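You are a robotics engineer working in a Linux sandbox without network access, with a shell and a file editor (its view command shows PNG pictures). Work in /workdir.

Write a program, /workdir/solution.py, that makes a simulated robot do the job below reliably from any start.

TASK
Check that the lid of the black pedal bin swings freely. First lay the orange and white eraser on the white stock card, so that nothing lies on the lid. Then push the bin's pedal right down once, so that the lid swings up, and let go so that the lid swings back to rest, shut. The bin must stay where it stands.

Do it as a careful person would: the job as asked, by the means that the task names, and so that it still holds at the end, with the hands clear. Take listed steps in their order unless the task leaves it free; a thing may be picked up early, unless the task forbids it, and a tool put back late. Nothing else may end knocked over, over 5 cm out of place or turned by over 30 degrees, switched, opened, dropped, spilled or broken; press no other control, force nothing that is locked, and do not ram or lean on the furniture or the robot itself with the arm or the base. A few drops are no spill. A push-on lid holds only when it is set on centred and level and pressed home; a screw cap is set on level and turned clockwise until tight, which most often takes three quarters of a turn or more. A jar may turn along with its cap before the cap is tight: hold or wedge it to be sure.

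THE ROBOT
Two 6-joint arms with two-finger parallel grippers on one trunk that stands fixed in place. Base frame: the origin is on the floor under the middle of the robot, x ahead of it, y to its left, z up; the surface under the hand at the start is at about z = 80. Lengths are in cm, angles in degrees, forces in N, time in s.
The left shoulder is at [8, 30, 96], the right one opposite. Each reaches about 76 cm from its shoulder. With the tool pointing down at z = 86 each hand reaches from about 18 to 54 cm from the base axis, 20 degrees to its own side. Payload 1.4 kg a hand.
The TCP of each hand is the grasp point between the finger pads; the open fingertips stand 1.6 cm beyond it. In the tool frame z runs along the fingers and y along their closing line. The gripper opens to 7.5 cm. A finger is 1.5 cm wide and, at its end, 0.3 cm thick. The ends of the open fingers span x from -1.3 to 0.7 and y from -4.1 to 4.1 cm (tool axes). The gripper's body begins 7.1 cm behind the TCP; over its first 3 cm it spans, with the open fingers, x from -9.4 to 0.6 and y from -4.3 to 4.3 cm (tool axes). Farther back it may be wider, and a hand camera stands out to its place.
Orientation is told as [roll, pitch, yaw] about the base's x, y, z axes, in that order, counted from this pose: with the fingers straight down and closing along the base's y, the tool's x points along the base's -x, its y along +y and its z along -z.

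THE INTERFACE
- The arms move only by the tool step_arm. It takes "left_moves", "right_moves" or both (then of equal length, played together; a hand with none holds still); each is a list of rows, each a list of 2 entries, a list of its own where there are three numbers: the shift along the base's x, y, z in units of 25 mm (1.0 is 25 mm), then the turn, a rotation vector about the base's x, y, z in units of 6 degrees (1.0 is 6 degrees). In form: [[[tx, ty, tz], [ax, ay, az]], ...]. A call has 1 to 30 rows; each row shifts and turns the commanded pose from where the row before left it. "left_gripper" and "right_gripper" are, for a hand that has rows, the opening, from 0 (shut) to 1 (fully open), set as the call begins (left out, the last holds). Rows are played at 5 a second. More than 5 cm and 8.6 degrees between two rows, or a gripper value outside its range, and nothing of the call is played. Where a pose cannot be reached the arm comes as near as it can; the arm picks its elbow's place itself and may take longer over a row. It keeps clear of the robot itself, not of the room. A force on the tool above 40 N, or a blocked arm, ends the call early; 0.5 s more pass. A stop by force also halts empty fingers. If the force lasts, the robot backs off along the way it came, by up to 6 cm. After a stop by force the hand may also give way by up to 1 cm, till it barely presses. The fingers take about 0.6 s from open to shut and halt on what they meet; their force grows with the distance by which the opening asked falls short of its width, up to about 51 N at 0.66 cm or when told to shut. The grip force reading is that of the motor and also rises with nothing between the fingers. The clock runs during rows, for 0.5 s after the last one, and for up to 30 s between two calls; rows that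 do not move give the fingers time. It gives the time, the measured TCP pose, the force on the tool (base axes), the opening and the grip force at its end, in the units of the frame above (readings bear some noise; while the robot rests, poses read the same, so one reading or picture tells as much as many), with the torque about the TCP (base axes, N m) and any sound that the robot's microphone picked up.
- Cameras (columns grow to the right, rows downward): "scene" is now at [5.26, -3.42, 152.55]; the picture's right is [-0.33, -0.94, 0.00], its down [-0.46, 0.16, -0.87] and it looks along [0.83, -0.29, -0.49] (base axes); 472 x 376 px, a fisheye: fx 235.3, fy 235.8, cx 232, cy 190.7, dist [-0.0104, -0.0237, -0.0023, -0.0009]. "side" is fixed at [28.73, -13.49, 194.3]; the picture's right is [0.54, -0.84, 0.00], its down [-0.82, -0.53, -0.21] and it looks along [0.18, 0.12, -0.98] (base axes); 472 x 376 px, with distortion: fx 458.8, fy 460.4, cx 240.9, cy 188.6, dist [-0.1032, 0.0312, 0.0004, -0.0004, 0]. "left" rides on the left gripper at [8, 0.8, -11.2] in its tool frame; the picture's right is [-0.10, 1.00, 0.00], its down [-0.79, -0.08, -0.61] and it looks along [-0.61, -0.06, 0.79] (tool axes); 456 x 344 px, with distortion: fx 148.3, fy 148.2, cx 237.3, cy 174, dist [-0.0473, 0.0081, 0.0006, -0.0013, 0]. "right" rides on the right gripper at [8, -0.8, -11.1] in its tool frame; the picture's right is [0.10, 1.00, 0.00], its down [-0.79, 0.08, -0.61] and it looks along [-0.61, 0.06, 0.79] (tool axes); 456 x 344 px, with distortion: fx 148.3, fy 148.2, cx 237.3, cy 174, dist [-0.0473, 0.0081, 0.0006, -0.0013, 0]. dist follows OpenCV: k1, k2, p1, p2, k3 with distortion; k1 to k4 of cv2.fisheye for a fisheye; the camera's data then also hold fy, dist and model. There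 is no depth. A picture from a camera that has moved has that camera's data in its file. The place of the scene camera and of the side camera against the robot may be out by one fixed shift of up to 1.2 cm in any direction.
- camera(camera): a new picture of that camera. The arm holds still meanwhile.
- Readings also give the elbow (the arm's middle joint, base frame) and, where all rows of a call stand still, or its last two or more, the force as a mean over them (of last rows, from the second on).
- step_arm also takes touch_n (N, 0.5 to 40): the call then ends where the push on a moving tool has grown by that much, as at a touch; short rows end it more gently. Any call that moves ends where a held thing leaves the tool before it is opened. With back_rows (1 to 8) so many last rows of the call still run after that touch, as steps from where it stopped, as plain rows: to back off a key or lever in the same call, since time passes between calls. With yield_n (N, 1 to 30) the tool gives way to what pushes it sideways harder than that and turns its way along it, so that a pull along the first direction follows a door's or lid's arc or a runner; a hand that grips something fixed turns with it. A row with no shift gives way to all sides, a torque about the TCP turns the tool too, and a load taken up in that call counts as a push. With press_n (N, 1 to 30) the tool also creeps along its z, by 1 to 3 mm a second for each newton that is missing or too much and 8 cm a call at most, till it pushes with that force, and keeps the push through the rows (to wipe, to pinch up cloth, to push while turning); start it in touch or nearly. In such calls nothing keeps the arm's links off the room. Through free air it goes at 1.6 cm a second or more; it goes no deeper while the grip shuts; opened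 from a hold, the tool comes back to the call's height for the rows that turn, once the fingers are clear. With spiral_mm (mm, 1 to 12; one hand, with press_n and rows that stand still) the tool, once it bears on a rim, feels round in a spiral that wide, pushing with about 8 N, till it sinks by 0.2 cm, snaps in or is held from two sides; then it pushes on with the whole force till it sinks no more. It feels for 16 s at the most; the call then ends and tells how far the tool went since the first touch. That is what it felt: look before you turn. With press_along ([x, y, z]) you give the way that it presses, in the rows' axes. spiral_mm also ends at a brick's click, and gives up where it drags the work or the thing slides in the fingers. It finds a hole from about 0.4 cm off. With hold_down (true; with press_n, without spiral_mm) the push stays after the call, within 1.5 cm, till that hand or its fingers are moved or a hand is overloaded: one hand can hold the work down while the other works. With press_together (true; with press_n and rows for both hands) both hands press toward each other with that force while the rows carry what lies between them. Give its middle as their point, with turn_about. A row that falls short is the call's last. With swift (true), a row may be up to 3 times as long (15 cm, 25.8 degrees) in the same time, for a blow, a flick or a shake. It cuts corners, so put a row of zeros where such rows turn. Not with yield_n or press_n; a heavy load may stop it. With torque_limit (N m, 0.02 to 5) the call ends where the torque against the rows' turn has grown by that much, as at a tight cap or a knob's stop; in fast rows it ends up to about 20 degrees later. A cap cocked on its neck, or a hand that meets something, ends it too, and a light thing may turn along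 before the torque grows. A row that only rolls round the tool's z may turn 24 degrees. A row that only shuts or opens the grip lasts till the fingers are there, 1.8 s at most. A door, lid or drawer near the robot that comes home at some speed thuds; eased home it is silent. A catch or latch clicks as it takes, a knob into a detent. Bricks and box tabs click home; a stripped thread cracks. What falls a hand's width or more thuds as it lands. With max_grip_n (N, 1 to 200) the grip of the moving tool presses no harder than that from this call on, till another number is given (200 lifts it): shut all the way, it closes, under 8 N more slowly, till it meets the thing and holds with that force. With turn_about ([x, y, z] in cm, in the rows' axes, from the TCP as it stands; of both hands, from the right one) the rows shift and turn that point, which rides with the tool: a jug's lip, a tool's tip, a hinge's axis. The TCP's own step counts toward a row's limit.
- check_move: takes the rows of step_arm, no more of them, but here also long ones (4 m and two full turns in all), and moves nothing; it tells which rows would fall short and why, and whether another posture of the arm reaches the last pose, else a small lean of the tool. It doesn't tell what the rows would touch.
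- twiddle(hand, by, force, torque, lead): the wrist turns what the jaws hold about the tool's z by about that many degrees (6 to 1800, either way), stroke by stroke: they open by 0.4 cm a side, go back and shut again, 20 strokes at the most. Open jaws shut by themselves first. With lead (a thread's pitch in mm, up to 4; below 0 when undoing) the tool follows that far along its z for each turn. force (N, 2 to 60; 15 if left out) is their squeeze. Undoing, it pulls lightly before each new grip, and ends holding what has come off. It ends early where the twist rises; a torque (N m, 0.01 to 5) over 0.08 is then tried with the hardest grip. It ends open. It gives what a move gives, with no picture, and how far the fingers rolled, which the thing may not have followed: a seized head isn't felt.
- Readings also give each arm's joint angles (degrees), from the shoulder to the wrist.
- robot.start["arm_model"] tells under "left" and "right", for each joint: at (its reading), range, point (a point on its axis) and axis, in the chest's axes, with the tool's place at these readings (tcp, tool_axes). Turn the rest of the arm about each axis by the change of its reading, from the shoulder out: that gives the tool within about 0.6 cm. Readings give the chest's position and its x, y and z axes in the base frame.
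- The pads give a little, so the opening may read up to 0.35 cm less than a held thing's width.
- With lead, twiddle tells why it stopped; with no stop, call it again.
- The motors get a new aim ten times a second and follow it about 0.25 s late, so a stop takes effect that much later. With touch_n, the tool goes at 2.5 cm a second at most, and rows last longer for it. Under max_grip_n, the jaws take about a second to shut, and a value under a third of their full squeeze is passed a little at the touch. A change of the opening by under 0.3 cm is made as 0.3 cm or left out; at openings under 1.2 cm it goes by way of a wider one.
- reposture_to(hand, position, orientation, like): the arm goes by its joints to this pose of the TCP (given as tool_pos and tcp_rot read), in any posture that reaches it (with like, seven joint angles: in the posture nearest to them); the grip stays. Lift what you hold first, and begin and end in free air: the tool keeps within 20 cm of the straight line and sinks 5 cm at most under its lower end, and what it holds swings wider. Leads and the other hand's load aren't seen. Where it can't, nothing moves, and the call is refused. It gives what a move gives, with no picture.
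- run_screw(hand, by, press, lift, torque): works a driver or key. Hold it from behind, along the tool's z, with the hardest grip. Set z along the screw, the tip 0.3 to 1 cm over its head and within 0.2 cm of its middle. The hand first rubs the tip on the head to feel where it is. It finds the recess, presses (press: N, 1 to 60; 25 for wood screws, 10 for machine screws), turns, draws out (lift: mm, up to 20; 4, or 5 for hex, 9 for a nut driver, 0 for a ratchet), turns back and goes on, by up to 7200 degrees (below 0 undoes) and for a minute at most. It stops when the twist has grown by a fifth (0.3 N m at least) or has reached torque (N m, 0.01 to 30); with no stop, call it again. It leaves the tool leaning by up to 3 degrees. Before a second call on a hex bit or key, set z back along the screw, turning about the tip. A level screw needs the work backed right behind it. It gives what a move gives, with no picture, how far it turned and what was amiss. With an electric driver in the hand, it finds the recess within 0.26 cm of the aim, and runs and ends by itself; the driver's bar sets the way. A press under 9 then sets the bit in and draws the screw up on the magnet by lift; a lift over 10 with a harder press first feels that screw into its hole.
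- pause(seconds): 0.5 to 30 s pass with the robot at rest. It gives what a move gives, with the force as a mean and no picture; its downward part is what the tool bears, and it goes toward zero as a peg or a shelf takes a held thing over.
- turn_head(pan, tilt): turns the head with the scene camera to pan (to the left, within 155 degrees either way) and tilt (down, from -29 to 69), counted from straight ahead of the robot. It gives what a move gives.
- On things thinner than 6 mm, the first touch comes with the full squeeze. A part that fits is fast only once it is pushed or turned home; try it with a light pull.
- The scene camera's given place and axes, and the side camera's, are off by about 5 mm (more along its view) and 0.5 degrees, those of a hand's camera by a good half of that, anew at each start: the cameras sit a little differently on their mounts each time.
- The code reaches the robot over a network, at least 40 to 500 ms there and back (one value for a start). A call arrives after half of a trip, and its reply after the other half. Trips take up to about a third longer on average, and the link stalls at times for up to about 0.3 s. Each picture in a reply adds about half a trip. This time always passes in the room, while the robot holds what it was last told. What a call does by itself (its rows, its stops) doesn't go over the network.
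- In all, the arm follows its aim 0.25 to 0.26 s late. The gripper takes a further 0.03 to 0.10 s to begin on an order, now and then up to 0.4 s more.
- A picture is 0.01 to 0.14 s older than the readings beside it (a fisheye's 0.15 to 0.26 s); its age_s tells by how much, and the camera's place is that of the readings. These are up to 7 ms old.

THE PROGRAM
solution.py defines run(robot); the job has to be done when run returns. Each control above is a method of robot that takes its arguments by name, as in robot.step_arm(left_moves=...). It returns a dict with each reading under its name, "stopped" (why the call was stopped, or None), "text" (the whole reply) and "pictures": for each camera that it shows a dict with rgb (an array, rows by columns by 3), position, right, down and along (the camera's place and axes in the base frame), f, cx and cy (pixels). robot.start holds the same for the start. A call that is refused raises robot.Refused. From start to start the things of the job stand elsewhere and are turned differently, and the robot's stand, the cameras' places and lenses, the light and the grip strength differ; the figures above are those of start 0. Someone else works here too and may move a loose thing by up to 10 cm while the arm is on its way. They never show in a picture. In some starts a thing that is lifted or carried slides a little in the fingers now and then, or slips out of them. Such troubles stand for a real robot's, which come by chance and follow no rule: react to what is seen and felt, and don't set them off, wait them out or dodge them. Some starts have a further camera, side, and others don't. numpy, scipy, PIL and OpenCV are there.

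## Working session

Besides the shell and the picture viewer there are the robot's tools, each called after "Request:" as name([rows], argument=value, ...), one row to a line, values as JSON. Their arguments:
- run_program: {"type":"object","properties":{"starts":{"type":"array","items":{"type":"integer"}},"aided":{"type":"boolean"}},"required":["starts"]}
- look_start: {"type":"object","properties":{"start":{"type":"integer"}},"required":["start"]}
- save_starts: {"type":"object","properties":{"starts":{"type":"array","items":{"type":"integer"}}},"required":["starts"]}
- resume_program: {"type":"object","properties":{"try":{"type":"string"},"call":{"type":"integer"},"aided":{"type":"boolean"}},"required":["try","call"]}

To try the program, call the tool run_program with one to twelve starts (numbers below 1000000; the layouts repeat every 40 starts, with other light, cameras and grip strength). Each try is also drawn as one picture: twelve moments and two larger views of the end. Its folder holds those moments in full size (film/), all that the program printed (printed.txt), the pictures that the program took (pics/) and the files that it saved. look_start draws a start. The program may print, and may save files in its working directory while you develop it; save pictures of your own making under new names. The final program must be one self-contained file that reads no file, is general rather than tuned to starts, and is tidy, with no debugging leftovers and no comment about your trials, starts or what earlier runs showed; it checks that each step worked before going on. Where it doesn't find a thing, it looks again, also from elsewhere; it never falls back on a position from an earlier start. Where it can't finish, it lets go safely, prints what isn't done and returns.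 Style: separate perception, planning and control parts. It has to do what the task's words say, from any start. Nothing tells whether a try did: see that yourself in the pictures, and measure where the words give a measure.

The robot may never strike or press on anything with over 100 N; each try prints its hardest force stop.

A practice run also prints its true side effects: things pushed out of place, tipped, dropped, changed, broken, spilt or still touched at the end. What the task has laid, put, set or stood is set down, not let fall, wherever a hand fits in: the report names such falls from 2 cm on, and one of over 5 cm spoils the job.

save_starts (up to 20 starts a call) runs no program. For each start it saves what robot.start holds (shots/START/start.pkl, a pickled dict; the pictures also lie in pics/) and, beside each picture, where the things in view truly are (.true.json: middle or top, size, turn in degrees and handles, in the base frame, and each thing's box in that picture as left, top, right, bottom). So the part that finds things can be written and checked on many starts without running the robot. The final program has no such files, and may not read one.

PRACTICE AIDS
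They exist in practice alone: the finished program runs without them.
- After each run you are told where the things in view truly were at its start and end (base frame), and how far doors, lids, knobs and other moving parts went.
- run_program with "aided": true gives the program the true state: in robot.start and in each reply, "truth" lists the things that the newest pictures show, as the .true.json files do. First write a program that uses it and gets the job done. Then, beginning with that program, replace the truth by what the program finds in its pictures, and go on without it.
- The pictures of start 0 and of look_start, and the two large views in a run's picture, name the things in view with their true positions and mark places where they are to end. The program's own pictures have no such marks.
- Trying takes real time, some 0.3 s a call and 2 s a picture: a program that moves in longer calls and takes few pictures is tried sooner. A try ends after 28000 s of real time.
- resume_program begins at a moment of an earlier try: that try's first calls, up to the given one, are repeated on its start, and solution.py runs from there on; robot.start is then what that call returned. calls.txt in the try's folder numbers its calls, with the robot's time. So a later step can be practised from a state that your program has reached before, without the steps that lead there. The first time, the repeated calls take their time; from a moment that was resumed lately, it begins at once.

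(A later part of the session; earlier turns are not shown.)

```bash
cd /workdir && sed -n 960,1330p solution.py
```

```text
    shoulder: np.ndarray
    elbow: np.ndarray
    tube_start: np.ndarray
    knuckle: np.ndarray
    wrist: np.ndarray
    swing_axis: np.ndarray


def distance_to_box(points, box):
    beyond = np.maximum(box[0] - points, points - box[1])
    return np.linalg.norm(np.maximum(beyond, 0), axis=1) + np.minimum(beyond.max(axis=1), 0)


def distance_to_bin(bin_, points, with_pedal=True):
    local = bin_.to_local(points)
    section = np.column_stack([np.hypot(local[:, 0], local[:, 1]), local[:, 2]])
    outline = np.vstack([LID_PROFILE, [(BIN_RADIUS, -5.0)]])
    edges = np.diff(outline, axis=0)
    offsets = section[:, None] - outline[:-1]
    part = np.clip((offsets * edges).sum(2) / (edges ** 2).sum(1), 0, 1)
    distance = np.linalg.norm(offsets - part[..., None] * edges, axis=2).min(1)
    inside = (section[:, 0] < BIN_RADIUS) & (section[:, 1] < np.interp(section[:, 0], *LID_PROFILE.T))
    distance = np.minimum(np.where(inside, -distance, distance), distance_to_box(local, LID_TAB))
    return np.minimum(distance, distance_to_box(local, PEDAL)) if with_pedal else distance


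def clearance(bin_, balls, with_pedal=True):
    centres, radii = balls
    return float((np.minimum(distance_to_bin(bin_, centres, with_pedal), centres[:, 2] - TABLE_Z) - radii).min())


@dataclass(frozen=True)
class Grasp:
    """How a hand takes the eraser: across its width or, where it must, from end to end.

    With a sweep the fingers don't shut: one of them pushes the eraser's near end that far, into line with them.
    """
    pose: Pose
    heading: float
    hold: Hold
    sweep: np.ndarray
    cost: float


@dataclass(frozen=True)
class Placing:
    """How a hand sets the eraser down: it comes down along poses, the last with the eraser flat."""
    poses: list
    eraser: Pose
    heading: float
    lean: float
    cost: float


def shortfall(value, wanted):
    return max(0.0, wanted - value)


def leans_over_the_table(swing):
    """Low down the wrist stays near the arm's own line, so that it keeps off what stands around."""
    return [lean for lean in range(0, 49, 6) if np.sin(np.radians(lean)) * np.radians(abs(swing)) < 0.3]


def straddle(skew, shift, wanted):
    """How far aside of the eraser's middle to centre the fingers, as near to wanted as may be; and their room."""
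    outline = np.vstack([chain([-1, s, 0], [1, s, 0], 13) for s in (-1, 1)]) * ERASER_SIZE / 2
    outline = outline @ turn_by(skew * UP)
    aside = outline[outline[:, 0] < max(shift, -1.0) + 1.5, 1]
    middle, room = (aside.max() + aside.min()) / 2, (FULL_GAP - np.ptp(aside)) / 2
    play = max(0.0, room - FINGER_ROOM)
    return float(np.clip(wanted, middle - play, middle + play)), room


def bite(skew, shift):
    """How far the fingertips reach past the corner of the eraser that they meet."""
    return shift + abs(ERASER_SIZE * [1, -1, 0] / 2 @ level(abs(skew)))


def tactic(skew, shift, place):
    """How to go at an eraser that lies so far ahead of and aside from the lid's middle.

    Gives how far aside of it the fingers come down, how far aside they then sweep, and the cost. They push it
    up the dome rather than down. Where they might miss its corner, they only sweep it into line.
    """
    askew, depth = abs(wrap(skew, 90)), bite(skew, shift)
    advance = bite(0, 0) - bite(askew, 0)
    if depth > 1.2 + 0.036 * askew:
        aside, room = straddle(skew, shift, np.clip(-place[1], -1.0, 1.0))
        sweep, drift, danger = 0.0, aside, 1.5
        cost = 0.45 * shortfall(depth, 3.4) + shortfall(depth, 2.0) + 0.015 * askew
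    elif askew > 12 and depth > 0.6:
        way = -np.sign(skew)
        aside, room = straddle(skew, shift, way * FULL_GAP)
        sweep, drift, danger = way * SWEEP_END - aside, way * 0.026 * askew, 4.0
        cost = SWEEP_COST + 0.8 * shortfall(depth, 1.8)
    else:
        return 0.0, 0.0, np.inf
    radius = np.hypot(place[0] + advance, abs(place[1] + drift) + AIM_ERROR)
    return aside, sweep, cost + 0.8 * shortfall(room, 2.0) + danger * shortfall(CROWN_RADIUS - 0.4, radius)


def distance_to_line(points, start, end):
    way = end - start
    part = np.clip((points - start) @ way / (way @ way), 0, 1)
    return np.linalg.norm(points - start - part[:, None] * way, axis=1)


class Planner:
    """Poses and routes for one arm, clear of the bin, the table, the other arm and the robot's stand."""

    def __init__(self, arm, bin_, other_balls, gap=FULL_GAP):
        self.arm, self.bin, self.other_balls, self.gap = arm, bin_, other_balls, gap

    def room(self, pose):
        """The least distance from the arm to anything at this pose; -inf if it is out of reach."""
        posture = self.arm.posture(pose, reserve=0.3)
        if posture is None:
            return -np.inf
        centres, radii = balls = self.arm.balls(posture, self.gap)
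        others, other_radii = self.other_balls
        apart = np.linalg.norm(centres[:, None] - others, axis=2) - radii[:, None] - other_radii
        camera, camera_radii = self.arm.camera_balls(pose)
        from_stand = distance_to_box(camera, ROBOT_STAND) - camera_radii
        return min(clearance(self.bin, balls), apart.min() - ARM_SPACING, from_stand.min() - STAND_SPACING)

    def strain(self, pose):
        """How tight a pose with the fingertips on a surface is; inf if it won't do."""
        posture = self.arm.posture(pose)
        if posture is None:
            return np.inf
        room = min(clearance(self.bin, self.arm.camera_balls(pose)),
                   clearance(self.bin, self.arm.link_balls(posture)))
        if room < 0.2 or self.room(pose) < -0.3:
            return np.inf
        return (shortfall(room, 2.4) + shortfall(room, 1.2) + 0.35 * shortfall(posture.spare_reach, 3.5)
                + 0.05 * shortfall(posture.spare_angle, 15))

    def above(self, pose, heading, height):
        """A pose so much higher, and as far back as the arm needs; None if there is none."""
        if height < HOVER_HEIGHT:
            ways, needed = [level(heading)], min(0.3, self.room(pose))
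        else:
            ways, needed = [level(heading), level(heading_of(pose.p - self.arm.base))], 4.0
        for back, way in product((0.0, 0.3, 0.6, 1.0, 1.4, 1.8), ways):
            higher = pose.shifted(height * (UP - back * way))
            posture = self.arm.posture(higher)
            if posture and posture.spare_reach > REACH_RESERVE + 0.1 * height and self.room(higher) > needed:
                return higher
        return None

    def is_approachable(self, pose, heading):
        return all(self.above(pose, heading, height) for height in (READY_HEIGHT, HOVER_HEIGHT))

    def lookout(self, grasp, head):
        """A pose behind the grasp, with the whole lid in the hand's view and the eraser in the head's."""
        hover, options = self.above(grasp.pose, grasp.heading, HOVER_HEIGHT), []
        for angle, back in product(range(-60, 61, 30), range(0, 21, 4)):
            pose = hover.shifted(-back * level(grasp.heading + angle))
            posture = self.arm.posture(pose)
            if posture and self.room(pose) > 4.0:
                sight = (self.bin.p - pose.to_base(self.arm.camera_in_tool))[:2]
                centres, radii = joined([self.arm.balls(posture, self.gap), self.arm.finger_balls(pose, self.gap)])
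                hides = (distance_to_line(centres, head, grasp.pose.p) - radii).min() < 4.5
                options.append((0.05 * back + 0.5 * shortfall(np.linalg.norm(sight), LOOKOUT_RANGE) + 1.5 * hides
                                + 0.05 * shortfall(20, abs(wrap(heading_of(sight) - grasp.heading))), pose))
        return min(options, key=lambda option: option[0])[1]

    def peek(self):
        """A pose high beside the bin, from which the hand's camera sees past it; or None."""
        for aside, back, lean in product((24, 30), (6, 12, 18), (40, 50)):
            point = self.bin.p + [-back, np.sign(self.arm.base[1]) * aside, PEEK_HEIGHT]
            pose = Pose(point, aim(heading_of(point - self.arm.base), lean))
            if self.arm.posture(pose) and self.room(pose) > TRAVEL_MARGINS[0]:
                return pose
        return None

    def grasps(self, eraser, skew, shift, heading):
        """The grasps of one style, at each lean that will do."""
        slope, swing = tilt_to(eraser.R[:, 2]), abs(wrap(heading - heading_of(eraser.p - self.arm.base)))
        ahead, across = slope @ level(heading), slope @ level(heading + 90)
        off_middle = is_on_lid(eraser) * (eraser.p - self.bin.to_base(self.bin.to_local(eraser.p) * UP))
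        aside, sweep, cost = tactic(skew, shift, (off_middle @ level(heading), off_middle @ level(heading + 90)))
        if swing > (65 if is_on_lid(eraser) else 100) or np.isinf(cost):
            return
        tip = eraser.to_base([0, 0, -ERASER_SIZE[2] / 2]) + shift * ahead + aside * across
        yaw = 90 * round((eraser.yaw - heading) / 90) if skew == 90 else 180 * round((eraser.yaw - heading) / 180)
        for lean in range(44, 90, 3) if is_on_lid(eraser) else leans_over_the_table(swing):
            axes = slope @ aim(heading, lean)
            pose = Pose(tip - axes @ FINGERTIP, axes)
            strain = self.strain(pose)
            if sweep:
                strain = max(strain, self.strain(pose.shifted(sweep * across)))
            if np.isfinite(strain):
                hold = Hold(self.arm.side, lean, (eraser.p - pose.to_base(PADS)) @ ahead, yaw)
                awkward = 0.004 * swing + 0.015 * abs(lean - BEST_LEAN) + 0.03 * shortfall(75, lean)
                yield Grasp(pose, heading, hold, sweep * across, cost + strain + awkward)

    def grasp(self, eraser, extra_cost):
        """The best grasp of the eraser, or None."""
        options = [replace(grasp, cost=grasp.cost + extra_cost(grasp))
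                   for (skew, shift), flip in product(GRASP_STYLES, (0, 180))
                   for grasp in self.grasps(eraser, skew, shift, wrap(eraser.yaw + skew + flip))]
        options.sort(key=lambda option: option.cost)
        return next((g for g in options if self.is_approachable(g.pose, g.heading)), None)

    def placing(self, hold, spots, extra_cost):
        """The best way to set the held eraser down on one of the spots, or None."""
        options = []
        ways = [(swing, lean) for swing in range(-60, 61, 10) for lean in leans_over_the_table(swing)]
        for spot, (swing, lean) in product(spots, ways):
            heading = heading_of(spot - self.arm.base) + swing
            axes = aim(heading, lean)
            pads = spot - (hold.ahead + LANDING_SKID) * level(heading)
            flat = Pose(pads - np.append((axes @ PADS)[:2], (axes @ FINGERTIP)[2]), axes)
            cost = self.strain(flat) + 0.03 * abs(lean - hold.lean) + 0.003 * abs(swing)
            if np.isfinite(cost):
                placing = Placing(self.lowering(hold, flat, heading, hold.lean - lean),
                                  eraser_on_table(spot, heading + hold.yaw), heading, lean, cost)
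                options.append(replace(placing, cost=cost + extra_cost(placing)))
        options.sort(key=lambda option: option.cost)
        return next((p for p in options if np.isfinite(p.cost) and self.is_approachable(p.poses[0], p.heading)), None)

    @staticmethod
    def lowering(hold, flat, heading, tilt):
        """A tilted eraser lands on its low end; the hand then goes round that end till it lies flat."""
        low_side = np.sign(tilt)
        lever = max(0.0, ERASER_SIZE[int(hold.endwise)] / 2 + low_side * hold.ahead)
        return [flat.shifted(lever * (low_side * (1 - np.cos(angle)) * level(heading) + np.sin(angle) * UP))
                for angle in np.radians(np.linspace(min(abs(tilt), 80), 0, 4))]

    def press(self):
        """The pose of shut fingers on the pedal that loads the wrist least, and its cost; or None."""
        spot = pedal_spot(self.bin)
        facing, options = self.bin.yaw + 180, []
        for swing, lean, roll in product(range(-30, 31, 10), range(10, 31, 5), (-105, -90, -75, 75, 90, 105)):
            axes = aim(facing + swing, lean, roll)
            pose = Pose(spot - axes @ SHUT_TIP, axes)
            postures = [self.arm.posture(pose.shifted(z * UP)) for z in (-PEDAL_TRAVEL, 0, READY_HEIGHT)]
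            if not all(postures):
                continue
            room = min(clearance(self.bin, self.arm.balls(posture, 0), with_pedal=False) for posture in postures)
            lever = np.linalg.norm((spot - postures[0].knuckle)[:2])
            if room > 1.0:
                options.append((lever + 4 * shortfall(room, 2.5), pose))
        return min(options, key=lambda option: option[0], default=None)

    def line_is_clear(self, start, end, margin):
        """Whether the straight move keeps the margin, but near its ends where they have less."""
        def room(pose):
            tips = self.arm.finger_balls(pose, self.gap)
            return min(self.room(pose), clearance(self.bin, tips))

        length = max(np.linalg.norm(end.p - start.p), 0.4 * np.linalg.norm(turn_between(start.R, end.R)))
        first, last = (max(room(pose), -2.0) - 0.4 for pose in (start, end))
        return all(room(start.toward(end, part)) > min(margin, first + 0.04 * margin * part * length,
                                                       last + 0.04 * margin * (1 - part) * length)
                   for part in np.linspace(0, 1, int(length / 2) + 3)[1:-1])

    def stations(self, margin):
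        """Poses in free air that a route may pass through."""
        inward = -np.sign(self.arm.base[1])
        for turn, reach, (z, leans) in product((0, 15, 30, 42, 52, 62), (30, 40, 50), (
                (97, (25, 45)), (112, (45, 65)), (128, (65, 80)))):
            point = self.arm.base * [1, 1, 0] + reach * level(inward * turn) + z * UP
            poses = (Pose(point, aim(inward * turn, lean)) for lean in leans)
            yield from islice((pose for pose in poses if self.room(pose) > margin + 0.5), 1)

    def route(self, start, goal, table_front):
        """A chain of straight moves to the goal with as wide a margin as can be had; or None."""
        return next(filter(None, (self.shortest_route(start, goal, table_front, margin)
                                  for margin in TRAVEL_MARGINS)), None)

    def shortest_route(self, start, goal, table_front, margin):
        """Stations in front of the table count as a long way round."""
        def effort(a, b):
            return np.linalg.norm(a.p - b.p) + 0.15 * np.linalg.norm(turn_between(a.R, b.R))

        nodes = [start, *self.stations(margin), goal]
        ahead = [effort(node, goal) for node in nodes]
        queue, settled = [(0.0, 0.0, [0])], set()
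        while queue:
            _, cost, path = heapq.heappop(queue)
            here = path[-1]
            if here in settled or (here and not self.line_is_clear(nodes[path[-2]], nodes[here], margin)):
                continue
            if here == len(nodes) - 1:
                return [nodes[i] for i in path[1:]]
            settled.add(here)
            for i in set(range(len(nodes))) - settled:
                total = cost + effort(nodes[here], nodes[i]) + 3 + 5 * shortfall(nodes[i].p[0], table_front)
                heapq.heappush(queue, (total + ahead[i], total, path + [i]))
        return None


# ======================================================================================
# Control
# ======================================================================================

SHIFT_UNIT, TURN_UNIT, MAX_ROWS = 2.5, 6.0, 30
STILL = [[0.0, 0.0, 0.0], [0.0, 0.0, 0.0]]
FIRM_GRIP, GENTLE_GRIP, LOOSE_GRIP = 25, 9, 2
MAX_PRESS = 30.0
MOST_TRAIL = 2.3


class Hand:
    """Moves one hand. Keeps the pose that it was last aimed at, which the soft joints trail."""

    def __init__(self, robot, side):
        self.robot, self.side = robot, side
        self.arm = ArmModel(robot.start, side)
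        self.read(robot.start)
        self.aimed = self.pose

    def read(self, reply):
        tilt = Rotation.from_euler("xyz", reply[f"{self.side}_tcp_rot"], degrees=True).as_matrix()
        self.pose = Pose(np.array(reply[f"{self.side}_tool_pos"], float), tilt @ TOOL_DOWN)
        self.gap = reply[f"{self.side}_finger_gap"]
        self.force = np.array(reply.get(f"{self.side}_mean force", reply[f"{self.side}_force"]), float)

    def play(self, rows, opening=None, **options):
        if opening is not None:
            options[f"{self.side}_gripper"] = opening
        for first in range(0, len(rows), MAX_ROWS):
            reply = self.robot.step_arm(**{f"{self.side}_moves": rows[first:first + MAX_ROWS]}, **options)
            self.read(reply)
            if reply["stopped"] or "out of reach" in reply["text"]:
                self.aimed = self.pose
                raise Setback(f"the {self.side} arm stopped: {reply['stopped'] or 'out of reach'}")

    def move(self, poses, pace=3.0, rest=1, **options):
        """Aims at the poses in turn, at the pace in cm a row, and rests so many rows at each."""
        rows = []
        for pose in map(self.arm.within_reach, poses):
            shift, turn = pose.p - self.aimed.p, turn_between(self.aimed.R, pose.R)
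            count = int(max(np.linalg.norm(shift), np.linalg.norm(turn) / 2.2) / pace) + 1
            rows += [[(shift / count / SHIFT_UNIT).tolist(), (turn / count / TURN_UNIT).tolist()]] * count
            rows += [STILL] * rest
            self.aimed = pose
        self.play(rows, **options)

    def nudge(self, shift, **options):
        self.move([self.aimed.shifted(shift)], pace=1.0, **options)

    def corrected(self, goal):
        """The aim that takes the hand from where it is to the goal, trailing as it does now."""
        return Pose(self.aimed.p + goal.p - self.pose.p, goal.R @ self.pose.R.T @ self.aimed.R)

    def steer(self, goal, tolerance=0.25):
        """Brings the hand itself, not only its aim, to the goal."""
        for _ in range(3):
            if np.linalg.norm(self.aimed.p - self.pose.p) > MOST_TRAIL:
                raise Setback(f"something is in the {self.side} hand's way")
            if np.linalg.norm(goal.p - self.pose.p) < tolerance:
                break
            self.move([self.corrected(goal)], pace=1.0)

    @property
    def lag(self):
        """How far the hand is above its aim."""
        return self.pose.p[2] - self.aimed.p[2]

    def land(self, height, free_lag, touch=0.8, keep=0.5):
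        """Goes down till the hand rests lightly on something at about that height; returns how far above it.

        A touch shows as more lag than the hand had in free air; higher up, it must be a firm one.
        The hand then eases off till it keeps only so much of that lag.
        """
        while self.pose.p[2] > height - 2.5:
            pressed = self.lag - free_lag
            if pressed > touch * (2.2 if self.pose.p[2] > height + 0.5 else 1):
```

```bash
cd /workdir && sed -n 1330,1693p solution.py
```

```text
            if pressed > touch * (2.2 if self.pose.p[2] > height + 0.5 else 1):
                self.nudge((pressed - keep) * UP)
                break
            self.nudge(-0.4 * UP)
        return self.pose.p[2] - height

    def sweep(self, way):
        """From resting on a surface, goes just over it along the way, and a little back."""
        over = self.aimed.shifted(0.9 * UP)
        self.move([over, over.shifted(way + 0.4 * unit(way)), over.shifted(way - 2 * unit(way))], pace=0.4, rest=2)

    def press(self, travel, step=0.5):
        """Pushes a sprung thing down from the touch on until it has gone that far and goes no farther."""
        heights = [self.pose.p[2]]
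        while self.force[2] < MAX_PRESS and self.lag < 8.0:
            self.nudge(-step * UP, rest=2)
            heights.append(self.pose.p[2])
            gone = heights[0] - heights[-1]
            if gone > travel + 1.5 or (gone > travel - 0.6 and heights[-3] - heights[-1] < 0.2):
                break
        return heights[0] - heights[-1]

    def grip(self, opening, force=FIRM_GRIP):
        self.robot.step_arm(**{f"{self.side}_moves": [STILL], f"{self.side}_gripper": opening}, max_grip_n=force)
        self.read(self.robot.pause(seconds=1.0))

    def balls(self):
        posture = self.arm.posture(self.pose, reserve=-5.0)
        body = self.arm.balls(posture, self.gap) if posture else self.arm.gripper_balls(self.pose, self.gap)
        return joined([body, self.arm.finger_balls(self.pose, self.gap)])


# ======================================================================================
# The job
# ======================================================================================

ERASER_ROUNDS, SAME_TROUBLE = 14, 4
PEDAL_ROUNDS = 3
RELAY_COST = 0.5
NEAT_OVERHANG, MOST_OVERHANG = 0.3, 1.2
LID_UP, LID_SHUT = 40, 15


class Job:
    def __init__(self, robot):
        self.hands = {side: Hand(robot, side) for side in ("left", "right")}
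        self.eyes = Eyes(robot, self.hands)
        self.table_front = min(hand.pose.p[0] for hand in self.hands.values())
        self.scene = None
        self.held = None
        self.laid = None
        self.missed = []
        self.failed_placings = 0
        self.layings = 0
        self.lid_as_seen = {}

    def planner(self, side, bin_=None, gap=FULL_GAP):
        other = self.hands["left" if side == "right" else "right"]
        return Planner(self.hands[side].arm, bin_ or self.scene.bin, other.balls(), gap)

    def travel(self, hand, goal, bin_=None, opening=None, pace=3.0):
        gap = hand.gap if opening is None else opening * FULL_GAP
        table_front = self.table_front if self.held else -np.inf
        route = goal and self.planner(hand.side, bin_, gap).route(hand.pose, goal, table_front)
        if not route:
            raise Setback(f"the {hand.side} arm finds no clear way")
        hand.move(route, pace, opening=opening)

    def rise(self, hand, bin_=None):
        """Takes the hand up from a surface, at first in the plane of its fingers."""
        planner, heading = self.planner(hand.side, bin_), heading_of(np.cross(hand.pose.R[:, 1], UP))
        poses = [planner.above(hand.pose, heading, height) for height in (READY_HEIGHT, HOVER_HEIGHT)]
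        hand.move([pose for pose in poses if pose] or [hand.pose.shifted(4 * (UP - level(heading)))], pace=1.5)

    def withdraw(self):
        """Takes the empty hands back, clear of the things and out of the head's view of them."""
        for hand in self.hands.values():
            if np.linalg.norm(hand.pose.p - hand.arm.rest.p) < 3 or (self.held and self.held.side == hand.side):
                continue
            if self.scene:
                self.travel(hand, hand.arm.rest)
            else:
                hand.move([hand.pose.shifted(6 * UP), hand.arm.rest])

    def find_things(self):
        """From above first; what doesn't show from there is sought with each hand's camera."""
        self.withdraw()
        scene = self.eyes.survey(self.laid)
        for hand in self.hands.values():
            if not (scene.card and scene.eraser):
                self.travel(hand, self.planner(hand.side, scene.bin).peek(), scene.bin, opening=1.0)
                scene = self.eyes.look_around(hand, scene)
                self.travel(hand, hand.arm.rest, scene.bin)
        if not (scene.card and scene.eraser):
            raise Setback(f"the {'card' if scene.eraser else 'eraser'} isn't to be seen")
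        self.scene = scene

    # ---- Laying the eraser on the card

    def lay_eraser(self, overhang=NEAT_OVERHANG):
        """Moves the eraser till it is seen on the card. For a far card, one arm leaves it for the other."""
        troubles = []
        for _ in range(ERASER_ROUNDS):
            try:
                if self.held is None:
                    self.find_things()
                    if self.is_laid(overhang if self.layings < 2 else MOST_OVERHANG):
                        return
                    self.pick_up(self.choose_grasp())
                if self.held:
                    self.set_down()
            except Setback as setback:
                if self.held and not self.still_holds():
                    self.held = None
                troubles.append(str(setback))
                if troubles.count(troubles[-1]) == SAME_TROUBLE:
                    raise
                print(f"Trying again: {setback}.")
        raise Setback("the eraser isn't seen on the card")

    def is_laid(self, overhang):
        return not is_on_lid(self.scene.eraser) and margin_on_card(self.scene.eraser, self.scene.card) > -overhang

    def still_holds(self):
        return self.hands[self.held.side].gap > ERASER_SIZE[2] - 0.4

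    def check_hold(self):
        if not self.still_holds():
            raise Setback("the eraser slipped out of the fingers")

    def scene_for(self, side):
        """The scene as that arm reckons places, as far as its camera has shown that yet."""
        if is_on_lid(self.scene.eraser) and side in self.lid_as_seen:
            return self.scene.with_bin(self.lid_as_seen[side])
        return self.scene

    def choose_grasp(self):
        def like_missed(grasp):
            return sum(0.4 for miss in self.missed
                       if miss.hold.side == grasp.hold.side and np.linalg.norm(miss.pose.p - grasp.pose.p) < 4
                       and abs(wrap(miss.heading - grasp.heading)) < 20)

        options = []
        for side in self.hands:
            scene = self.scene_for(side)
            grasp = self.planner(side, scene.bin).grasp(scene.eraser, like_missed)
            if grasp:
                placing = self.placing_on_card(grasp.hold)
                relay_cost = 1.0 + RELAY_COST if is_on_lid(scene.eraser) else 10.0
                options.append((grasp.cost + (0.4 * placing.cost if placing else relay_cost), grasp))
        if not options:
            self.lid_as_seen.clear()
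            raise Setback("no arm reaches the eraser")
        return min(options, key=lambda option: option[0])[1]

    def pick_up(self, grasp):
        """Takes the eraser; where there is no safe grasp of it, only turns it for the next round."""
        hand, scene = self.hands[grasp.hold.side], self.scene_for(grasp.hold.side)
        self.missed.append(grasp)
        orange = self.eyes.orange_from_above() if is_on_lid(scene.eraser) else None
        if orange:
            self.travel(hand, self.planner(hand.side, scene.bin).lookout(grasp, self.eyes.head_place), scene.bin, 1.0)
            scene = self.eyes.look_at_lid(hand, self.scene)
            self.eyes.check_unmoved(orange)
            grasp = self.regrasp(hand, scene)
        try:
            for height, leeway in ((HOVER_HEIGHT, 4.0), (READY_HEIGHT, 2.0)):
                for _ in range(3):
                    goal = self.planner(hand.side, scene.bin).above(grasp.pose, grasp.heading, height)
                    self.travel(hand, goal, scene.bin, opening=1.0)
                    scene = self.eyes.look_at_eraser(hand, scene)
                    planned, grasp = grasp, self.regrasp(hand, scene)
                    if (np.linalg.norm(turn_between(planned.pose.R, grasp.pose.R)) < 15
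                            and np.linalg.norm(planned.pose.p - grasp.pose.p) < leeway):
                        break
                else:
                    raise Setback("the looks at the eraser don't agree")
            hand.steer(self.planner(hand.side, scene.bin).above(grasp.pose, grasp.heading, READY_HEIGHT))
            if orange:
                self.eyes.check_unmoved(orange)
            self.straddle_eraser(hand, grasp)
            if grasp.sweep.any():
                hand.sweep(grasp.sweep)
            else:
                self.close_on(hand, grasp.hold)
        finally:
            if np.linalg.norm(hand.pose.p - scene.eraser.p) < HOVER_HEIGHT:
                self.rise(hand, scene.bin)
        if self.held:
            self.check_hold()
            self.missed.pop()

    def regrasp(self, hand, scene):
        """The grasp for the eraser as the hand's camera has just shown it, with little turning of the hand."""
        if is_on_lid(scene.eraser):
            self.lid_as_seen[hand.side] = scene.bin
        grasp = self.planner(hand.side, scene.bin).grasp(
            scene.eraser, lambda other: 0.025 * np.linalg.norm(turn_between(other.pose.R, hand.pose.R)))
        if grasp is None:
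            raise Setback(f"the {hand.side} arm doesn't reach the eraser")
        return grasp

    def straddle_eraser(self, hand, grasp):
        hand.move([hand.corrected(grasp.pose.shifted(1.1 * UP))], pace=0.7)
        if hand.land(grasp.pose.p[2], hand.lag) > (0.9 if is_on_lid(self.scene.eraser) else 1.5):
            raise Setback("the fingers didn't get down beside the eraser")

    def close_on(self, hand, hold):
        """Shuts gently first, and firmly only on what is as wide as the eraser."""
        self.laid = None
        for force in (GENTLE_GRIP, FIRM_GRIP):
            hand.grip(0.0, force)
            gap = hand.gap
            if np.abs(gap + 0.05 - ERASER_SIZE).min() > 0.45 or hold.endwise != (gap > ERASER_SIZE[:2].mean()):
                hand.grip(1.0)
                raise Setback(f"the fingers shut to {gap:.1f} cm, which isn't the eraser")
        self.held = hold

    def placing_on_card(self, hold, like=None):
        def cost(placing):
            margin = margin_on_card(placing.eraser, self.scene.card)
            change = abs(wrap(placing.heading - like.heading)) + abs(placing.lean - like.lean) if like else 0
            off_middle = np.linalg.norm((placing.eraser.p - self.scene.card.p)[:2])
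            return 0.8 * shortfall(margin, 1.6) + 0.2 * off_middle + 0.01 * change if margin > 0.3 else np.inf

        spots = self.scene.card.to_base([[along, 0, 0] for along in (-2.2, 0, 2.2)])
        return self.planner(hold.side).placing(hold, spots, cost)

    def placing_for_relay(self):
        """On a bare part of the table, on the card's side of the bin, where both arms reach."""
        bin_y, card = self.scene.bin.p[1], self.scene.card
        spots = grid(self.table_front + np.array([3, 8]), bin_y + np.sign(card.p[1] - bin_y) * np.array([17, 21, 25]),
                     [TABLE_Z])

        def cost(placing):
            spot = placing.eraser.p
            return 2 * self.eyes.clutter_at(spot) + 0.15 * shortfall(np.linalg.norm(spot - self.scene.bin.p), 25)

        placing = self.planner(self.held.side).placing(self.held, spots, cost)
        if placing is None:
            raise Setback("there is no place for the eraser")
        return placing

    def set_down(self):
        """On the card; on the table where this arm doesn't get it there."""
        hand = self.hands[self.held.side]
        placing = self.placing_on_card(self.held) if self.failed_placings < 2 else None
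        self.failed_placings += 1
        for _ in range(3):
            if placing is None:
                break
            self.carry(hand, placing, HOVER_HEIGHT)
            card = self.scene.card
            self.scene, self.held = self.eyes.look_at_card(hand, self.scene, self.held)
            placing = self.placing_on_card(self.held, like=placing)
            if np.linalg.norm(self.scene.card.p - card.p) < 2.5:
                break
        self.release_on(hand, placing or self.placing_for_relay())
        self.failed_placings = 0
        self.layings += placing is not None

    def carry(self, hand, placing, height):
        self.travel(hand, self.planner(hand.side).above(placing.poses[0], placing.heading, height), pace=2.5)
        self.check_hold()

    def release_on(self, hand, placing):
        """Lowers the eraser in a loose grip, in which it can turn till it lies flat, and lets go of it."""
        if hand.pose.p[2] > placing.poses[0].p[2] + HOVER_HEIGHT + 3:
            self.carry(hand, placing, HOVER_HEIGHT)
        self.carry(hand, placing, READY_HEIGHT + 1)
        try:
            hand.move([hand.corrected(placing.poses[0].shifted(1.6 * UP))], pace=0.7)
            free_lag = max(hand.lag, 0.0)
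            hand.nudge(-0.8 * UP)
            self.laid = placing.eraser
            hand.grip(0.0, LOOSE_GRIP)
            start = hand.aimed.p - placing.poses[0].p
            hand.move([Pose(pose.p + start, hand.aimed.R) for pose in placing.poses[1:]], pace=0.5, rest=0)
            hand.land(placing.poses[-1].p[2], free_lag, touch=1.2, keep=0.1)
            self.held = None
            hand.grip(min(1.0, (hand.gap + 2.4) / FULL_GAP))
        finally:
            self.rise(hand)

    # ---- Working the pedal

    def work_pedal(self):
        """Pushes the pedal right down and lets go. It starts afresh only as long as the pedal hasn't moved."""
        for _ in range(PEDAL_ROUNDS):
            try:
                hand, way_back = self.reach_pedal()
            except Setback as setback:
                print(f"Trying again: {setback}.")
                self.find_things()
                continue
            try:
                travel = hand.press(PEDAL_TRAVEL)
                angle = self.eyes.lid_angle()
            finally:
                hand.move(way_back[:1], pace=0.25)
                hand.move(way_back[1:])
                self.withdraw()
            if angle > LID_UP and travel > PEDAL_TRAVEL - 0.6:
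                return
            if angle > LID_SHUT or travel > 1.0:
                raise Setback(f"the pedal went down {travel:.1f} cm and the lid rose {angle} degrees")
        raise Setback("the pedal didn't move")

    def reach_pedal(self):
        """Sets shut fingertips on the pedal; returns the hand and the poses that it came by."""
        options = [(*press, side) for side in self.hands if (press := self.planner(side).press())]
        if not options:
            raise Setback("no arm reaches the pedal")
        _, pose, side = min(options, key=lambda option: option[0])
        hand, bin_, back = self.hands[side], self.scene.bin, -pose.R[:, 2]
        self.travel(hand, pose.shifted(HOVER_HEIGHT * back - 2 * level(bin_.yaw + 180)), opening=0.0)
        way_back = [hand.aimed]
        try:
            for offset, seen_before in ((3.5 * back, False), (READY_HEIGHT * UP, True)):
                seen = self.eyes.look_at_pedal(hand, bin_, seen_before)
                if seen is None:
                    raise Setback("the hand's camera doesn't make out the pedal")
                axes, bin_ = seen.R @ bin_.R.T @ pose.R, seen
                pose = Pose(pedal_spot(bin_) - axes @ SHUT_TIP, axes)
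                hand.steer(pose.shifted(offset))
            way_back.insert(0, hand.aimed)
            hand.move([hand.corrected(pose.shifted(1.0 * UP))], pace=0.7)
            if abs(hand.land(pose.p[2], hand.lag)) > 1.5:
                raise Setback("the fingers didn't meet the pedal")
        except Setback:
            hand.move(way_back)
            raise
        return hand, way_back

    # ---- The end

    def check_end(self):
        if self.eyes.lid_angle() > LID_SHUT:
            raise Setback("the lid didn't swing shut")
        self.lay_eraser(MOST_OVERHANG)

    def let_go(self):
        """Sets down what is held and takes the hands clear."""
        if self.held:
            self.release_on(self.hands[self.held.side], self.placing_for_relay())
        self.withdraw()


def run(robot):
    job = Job(robot)
    steps = [("lay the eraser on the card", job.lay_eraser),
             ("push the pedal right down and let go", job.work_pedal),
             ("see the lid shut and the eraser in place", job.check_end)]
    for number, (_, step) in enumerate(steps):
        try:
            step()
        except (Setback, robot.Refused) as trouble:
            print(f"Not done: {'; '.join(name for name, _ in steps[number:])} ({trouble}).")
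            try:
                job.let_go()
            except (Setback, robot.Refused) as further:
                print(f"The hands aren't clear: {further}.")
            return
    print("Done: the eraser lies on the card, and the lid swung up and fell shut again.")
```

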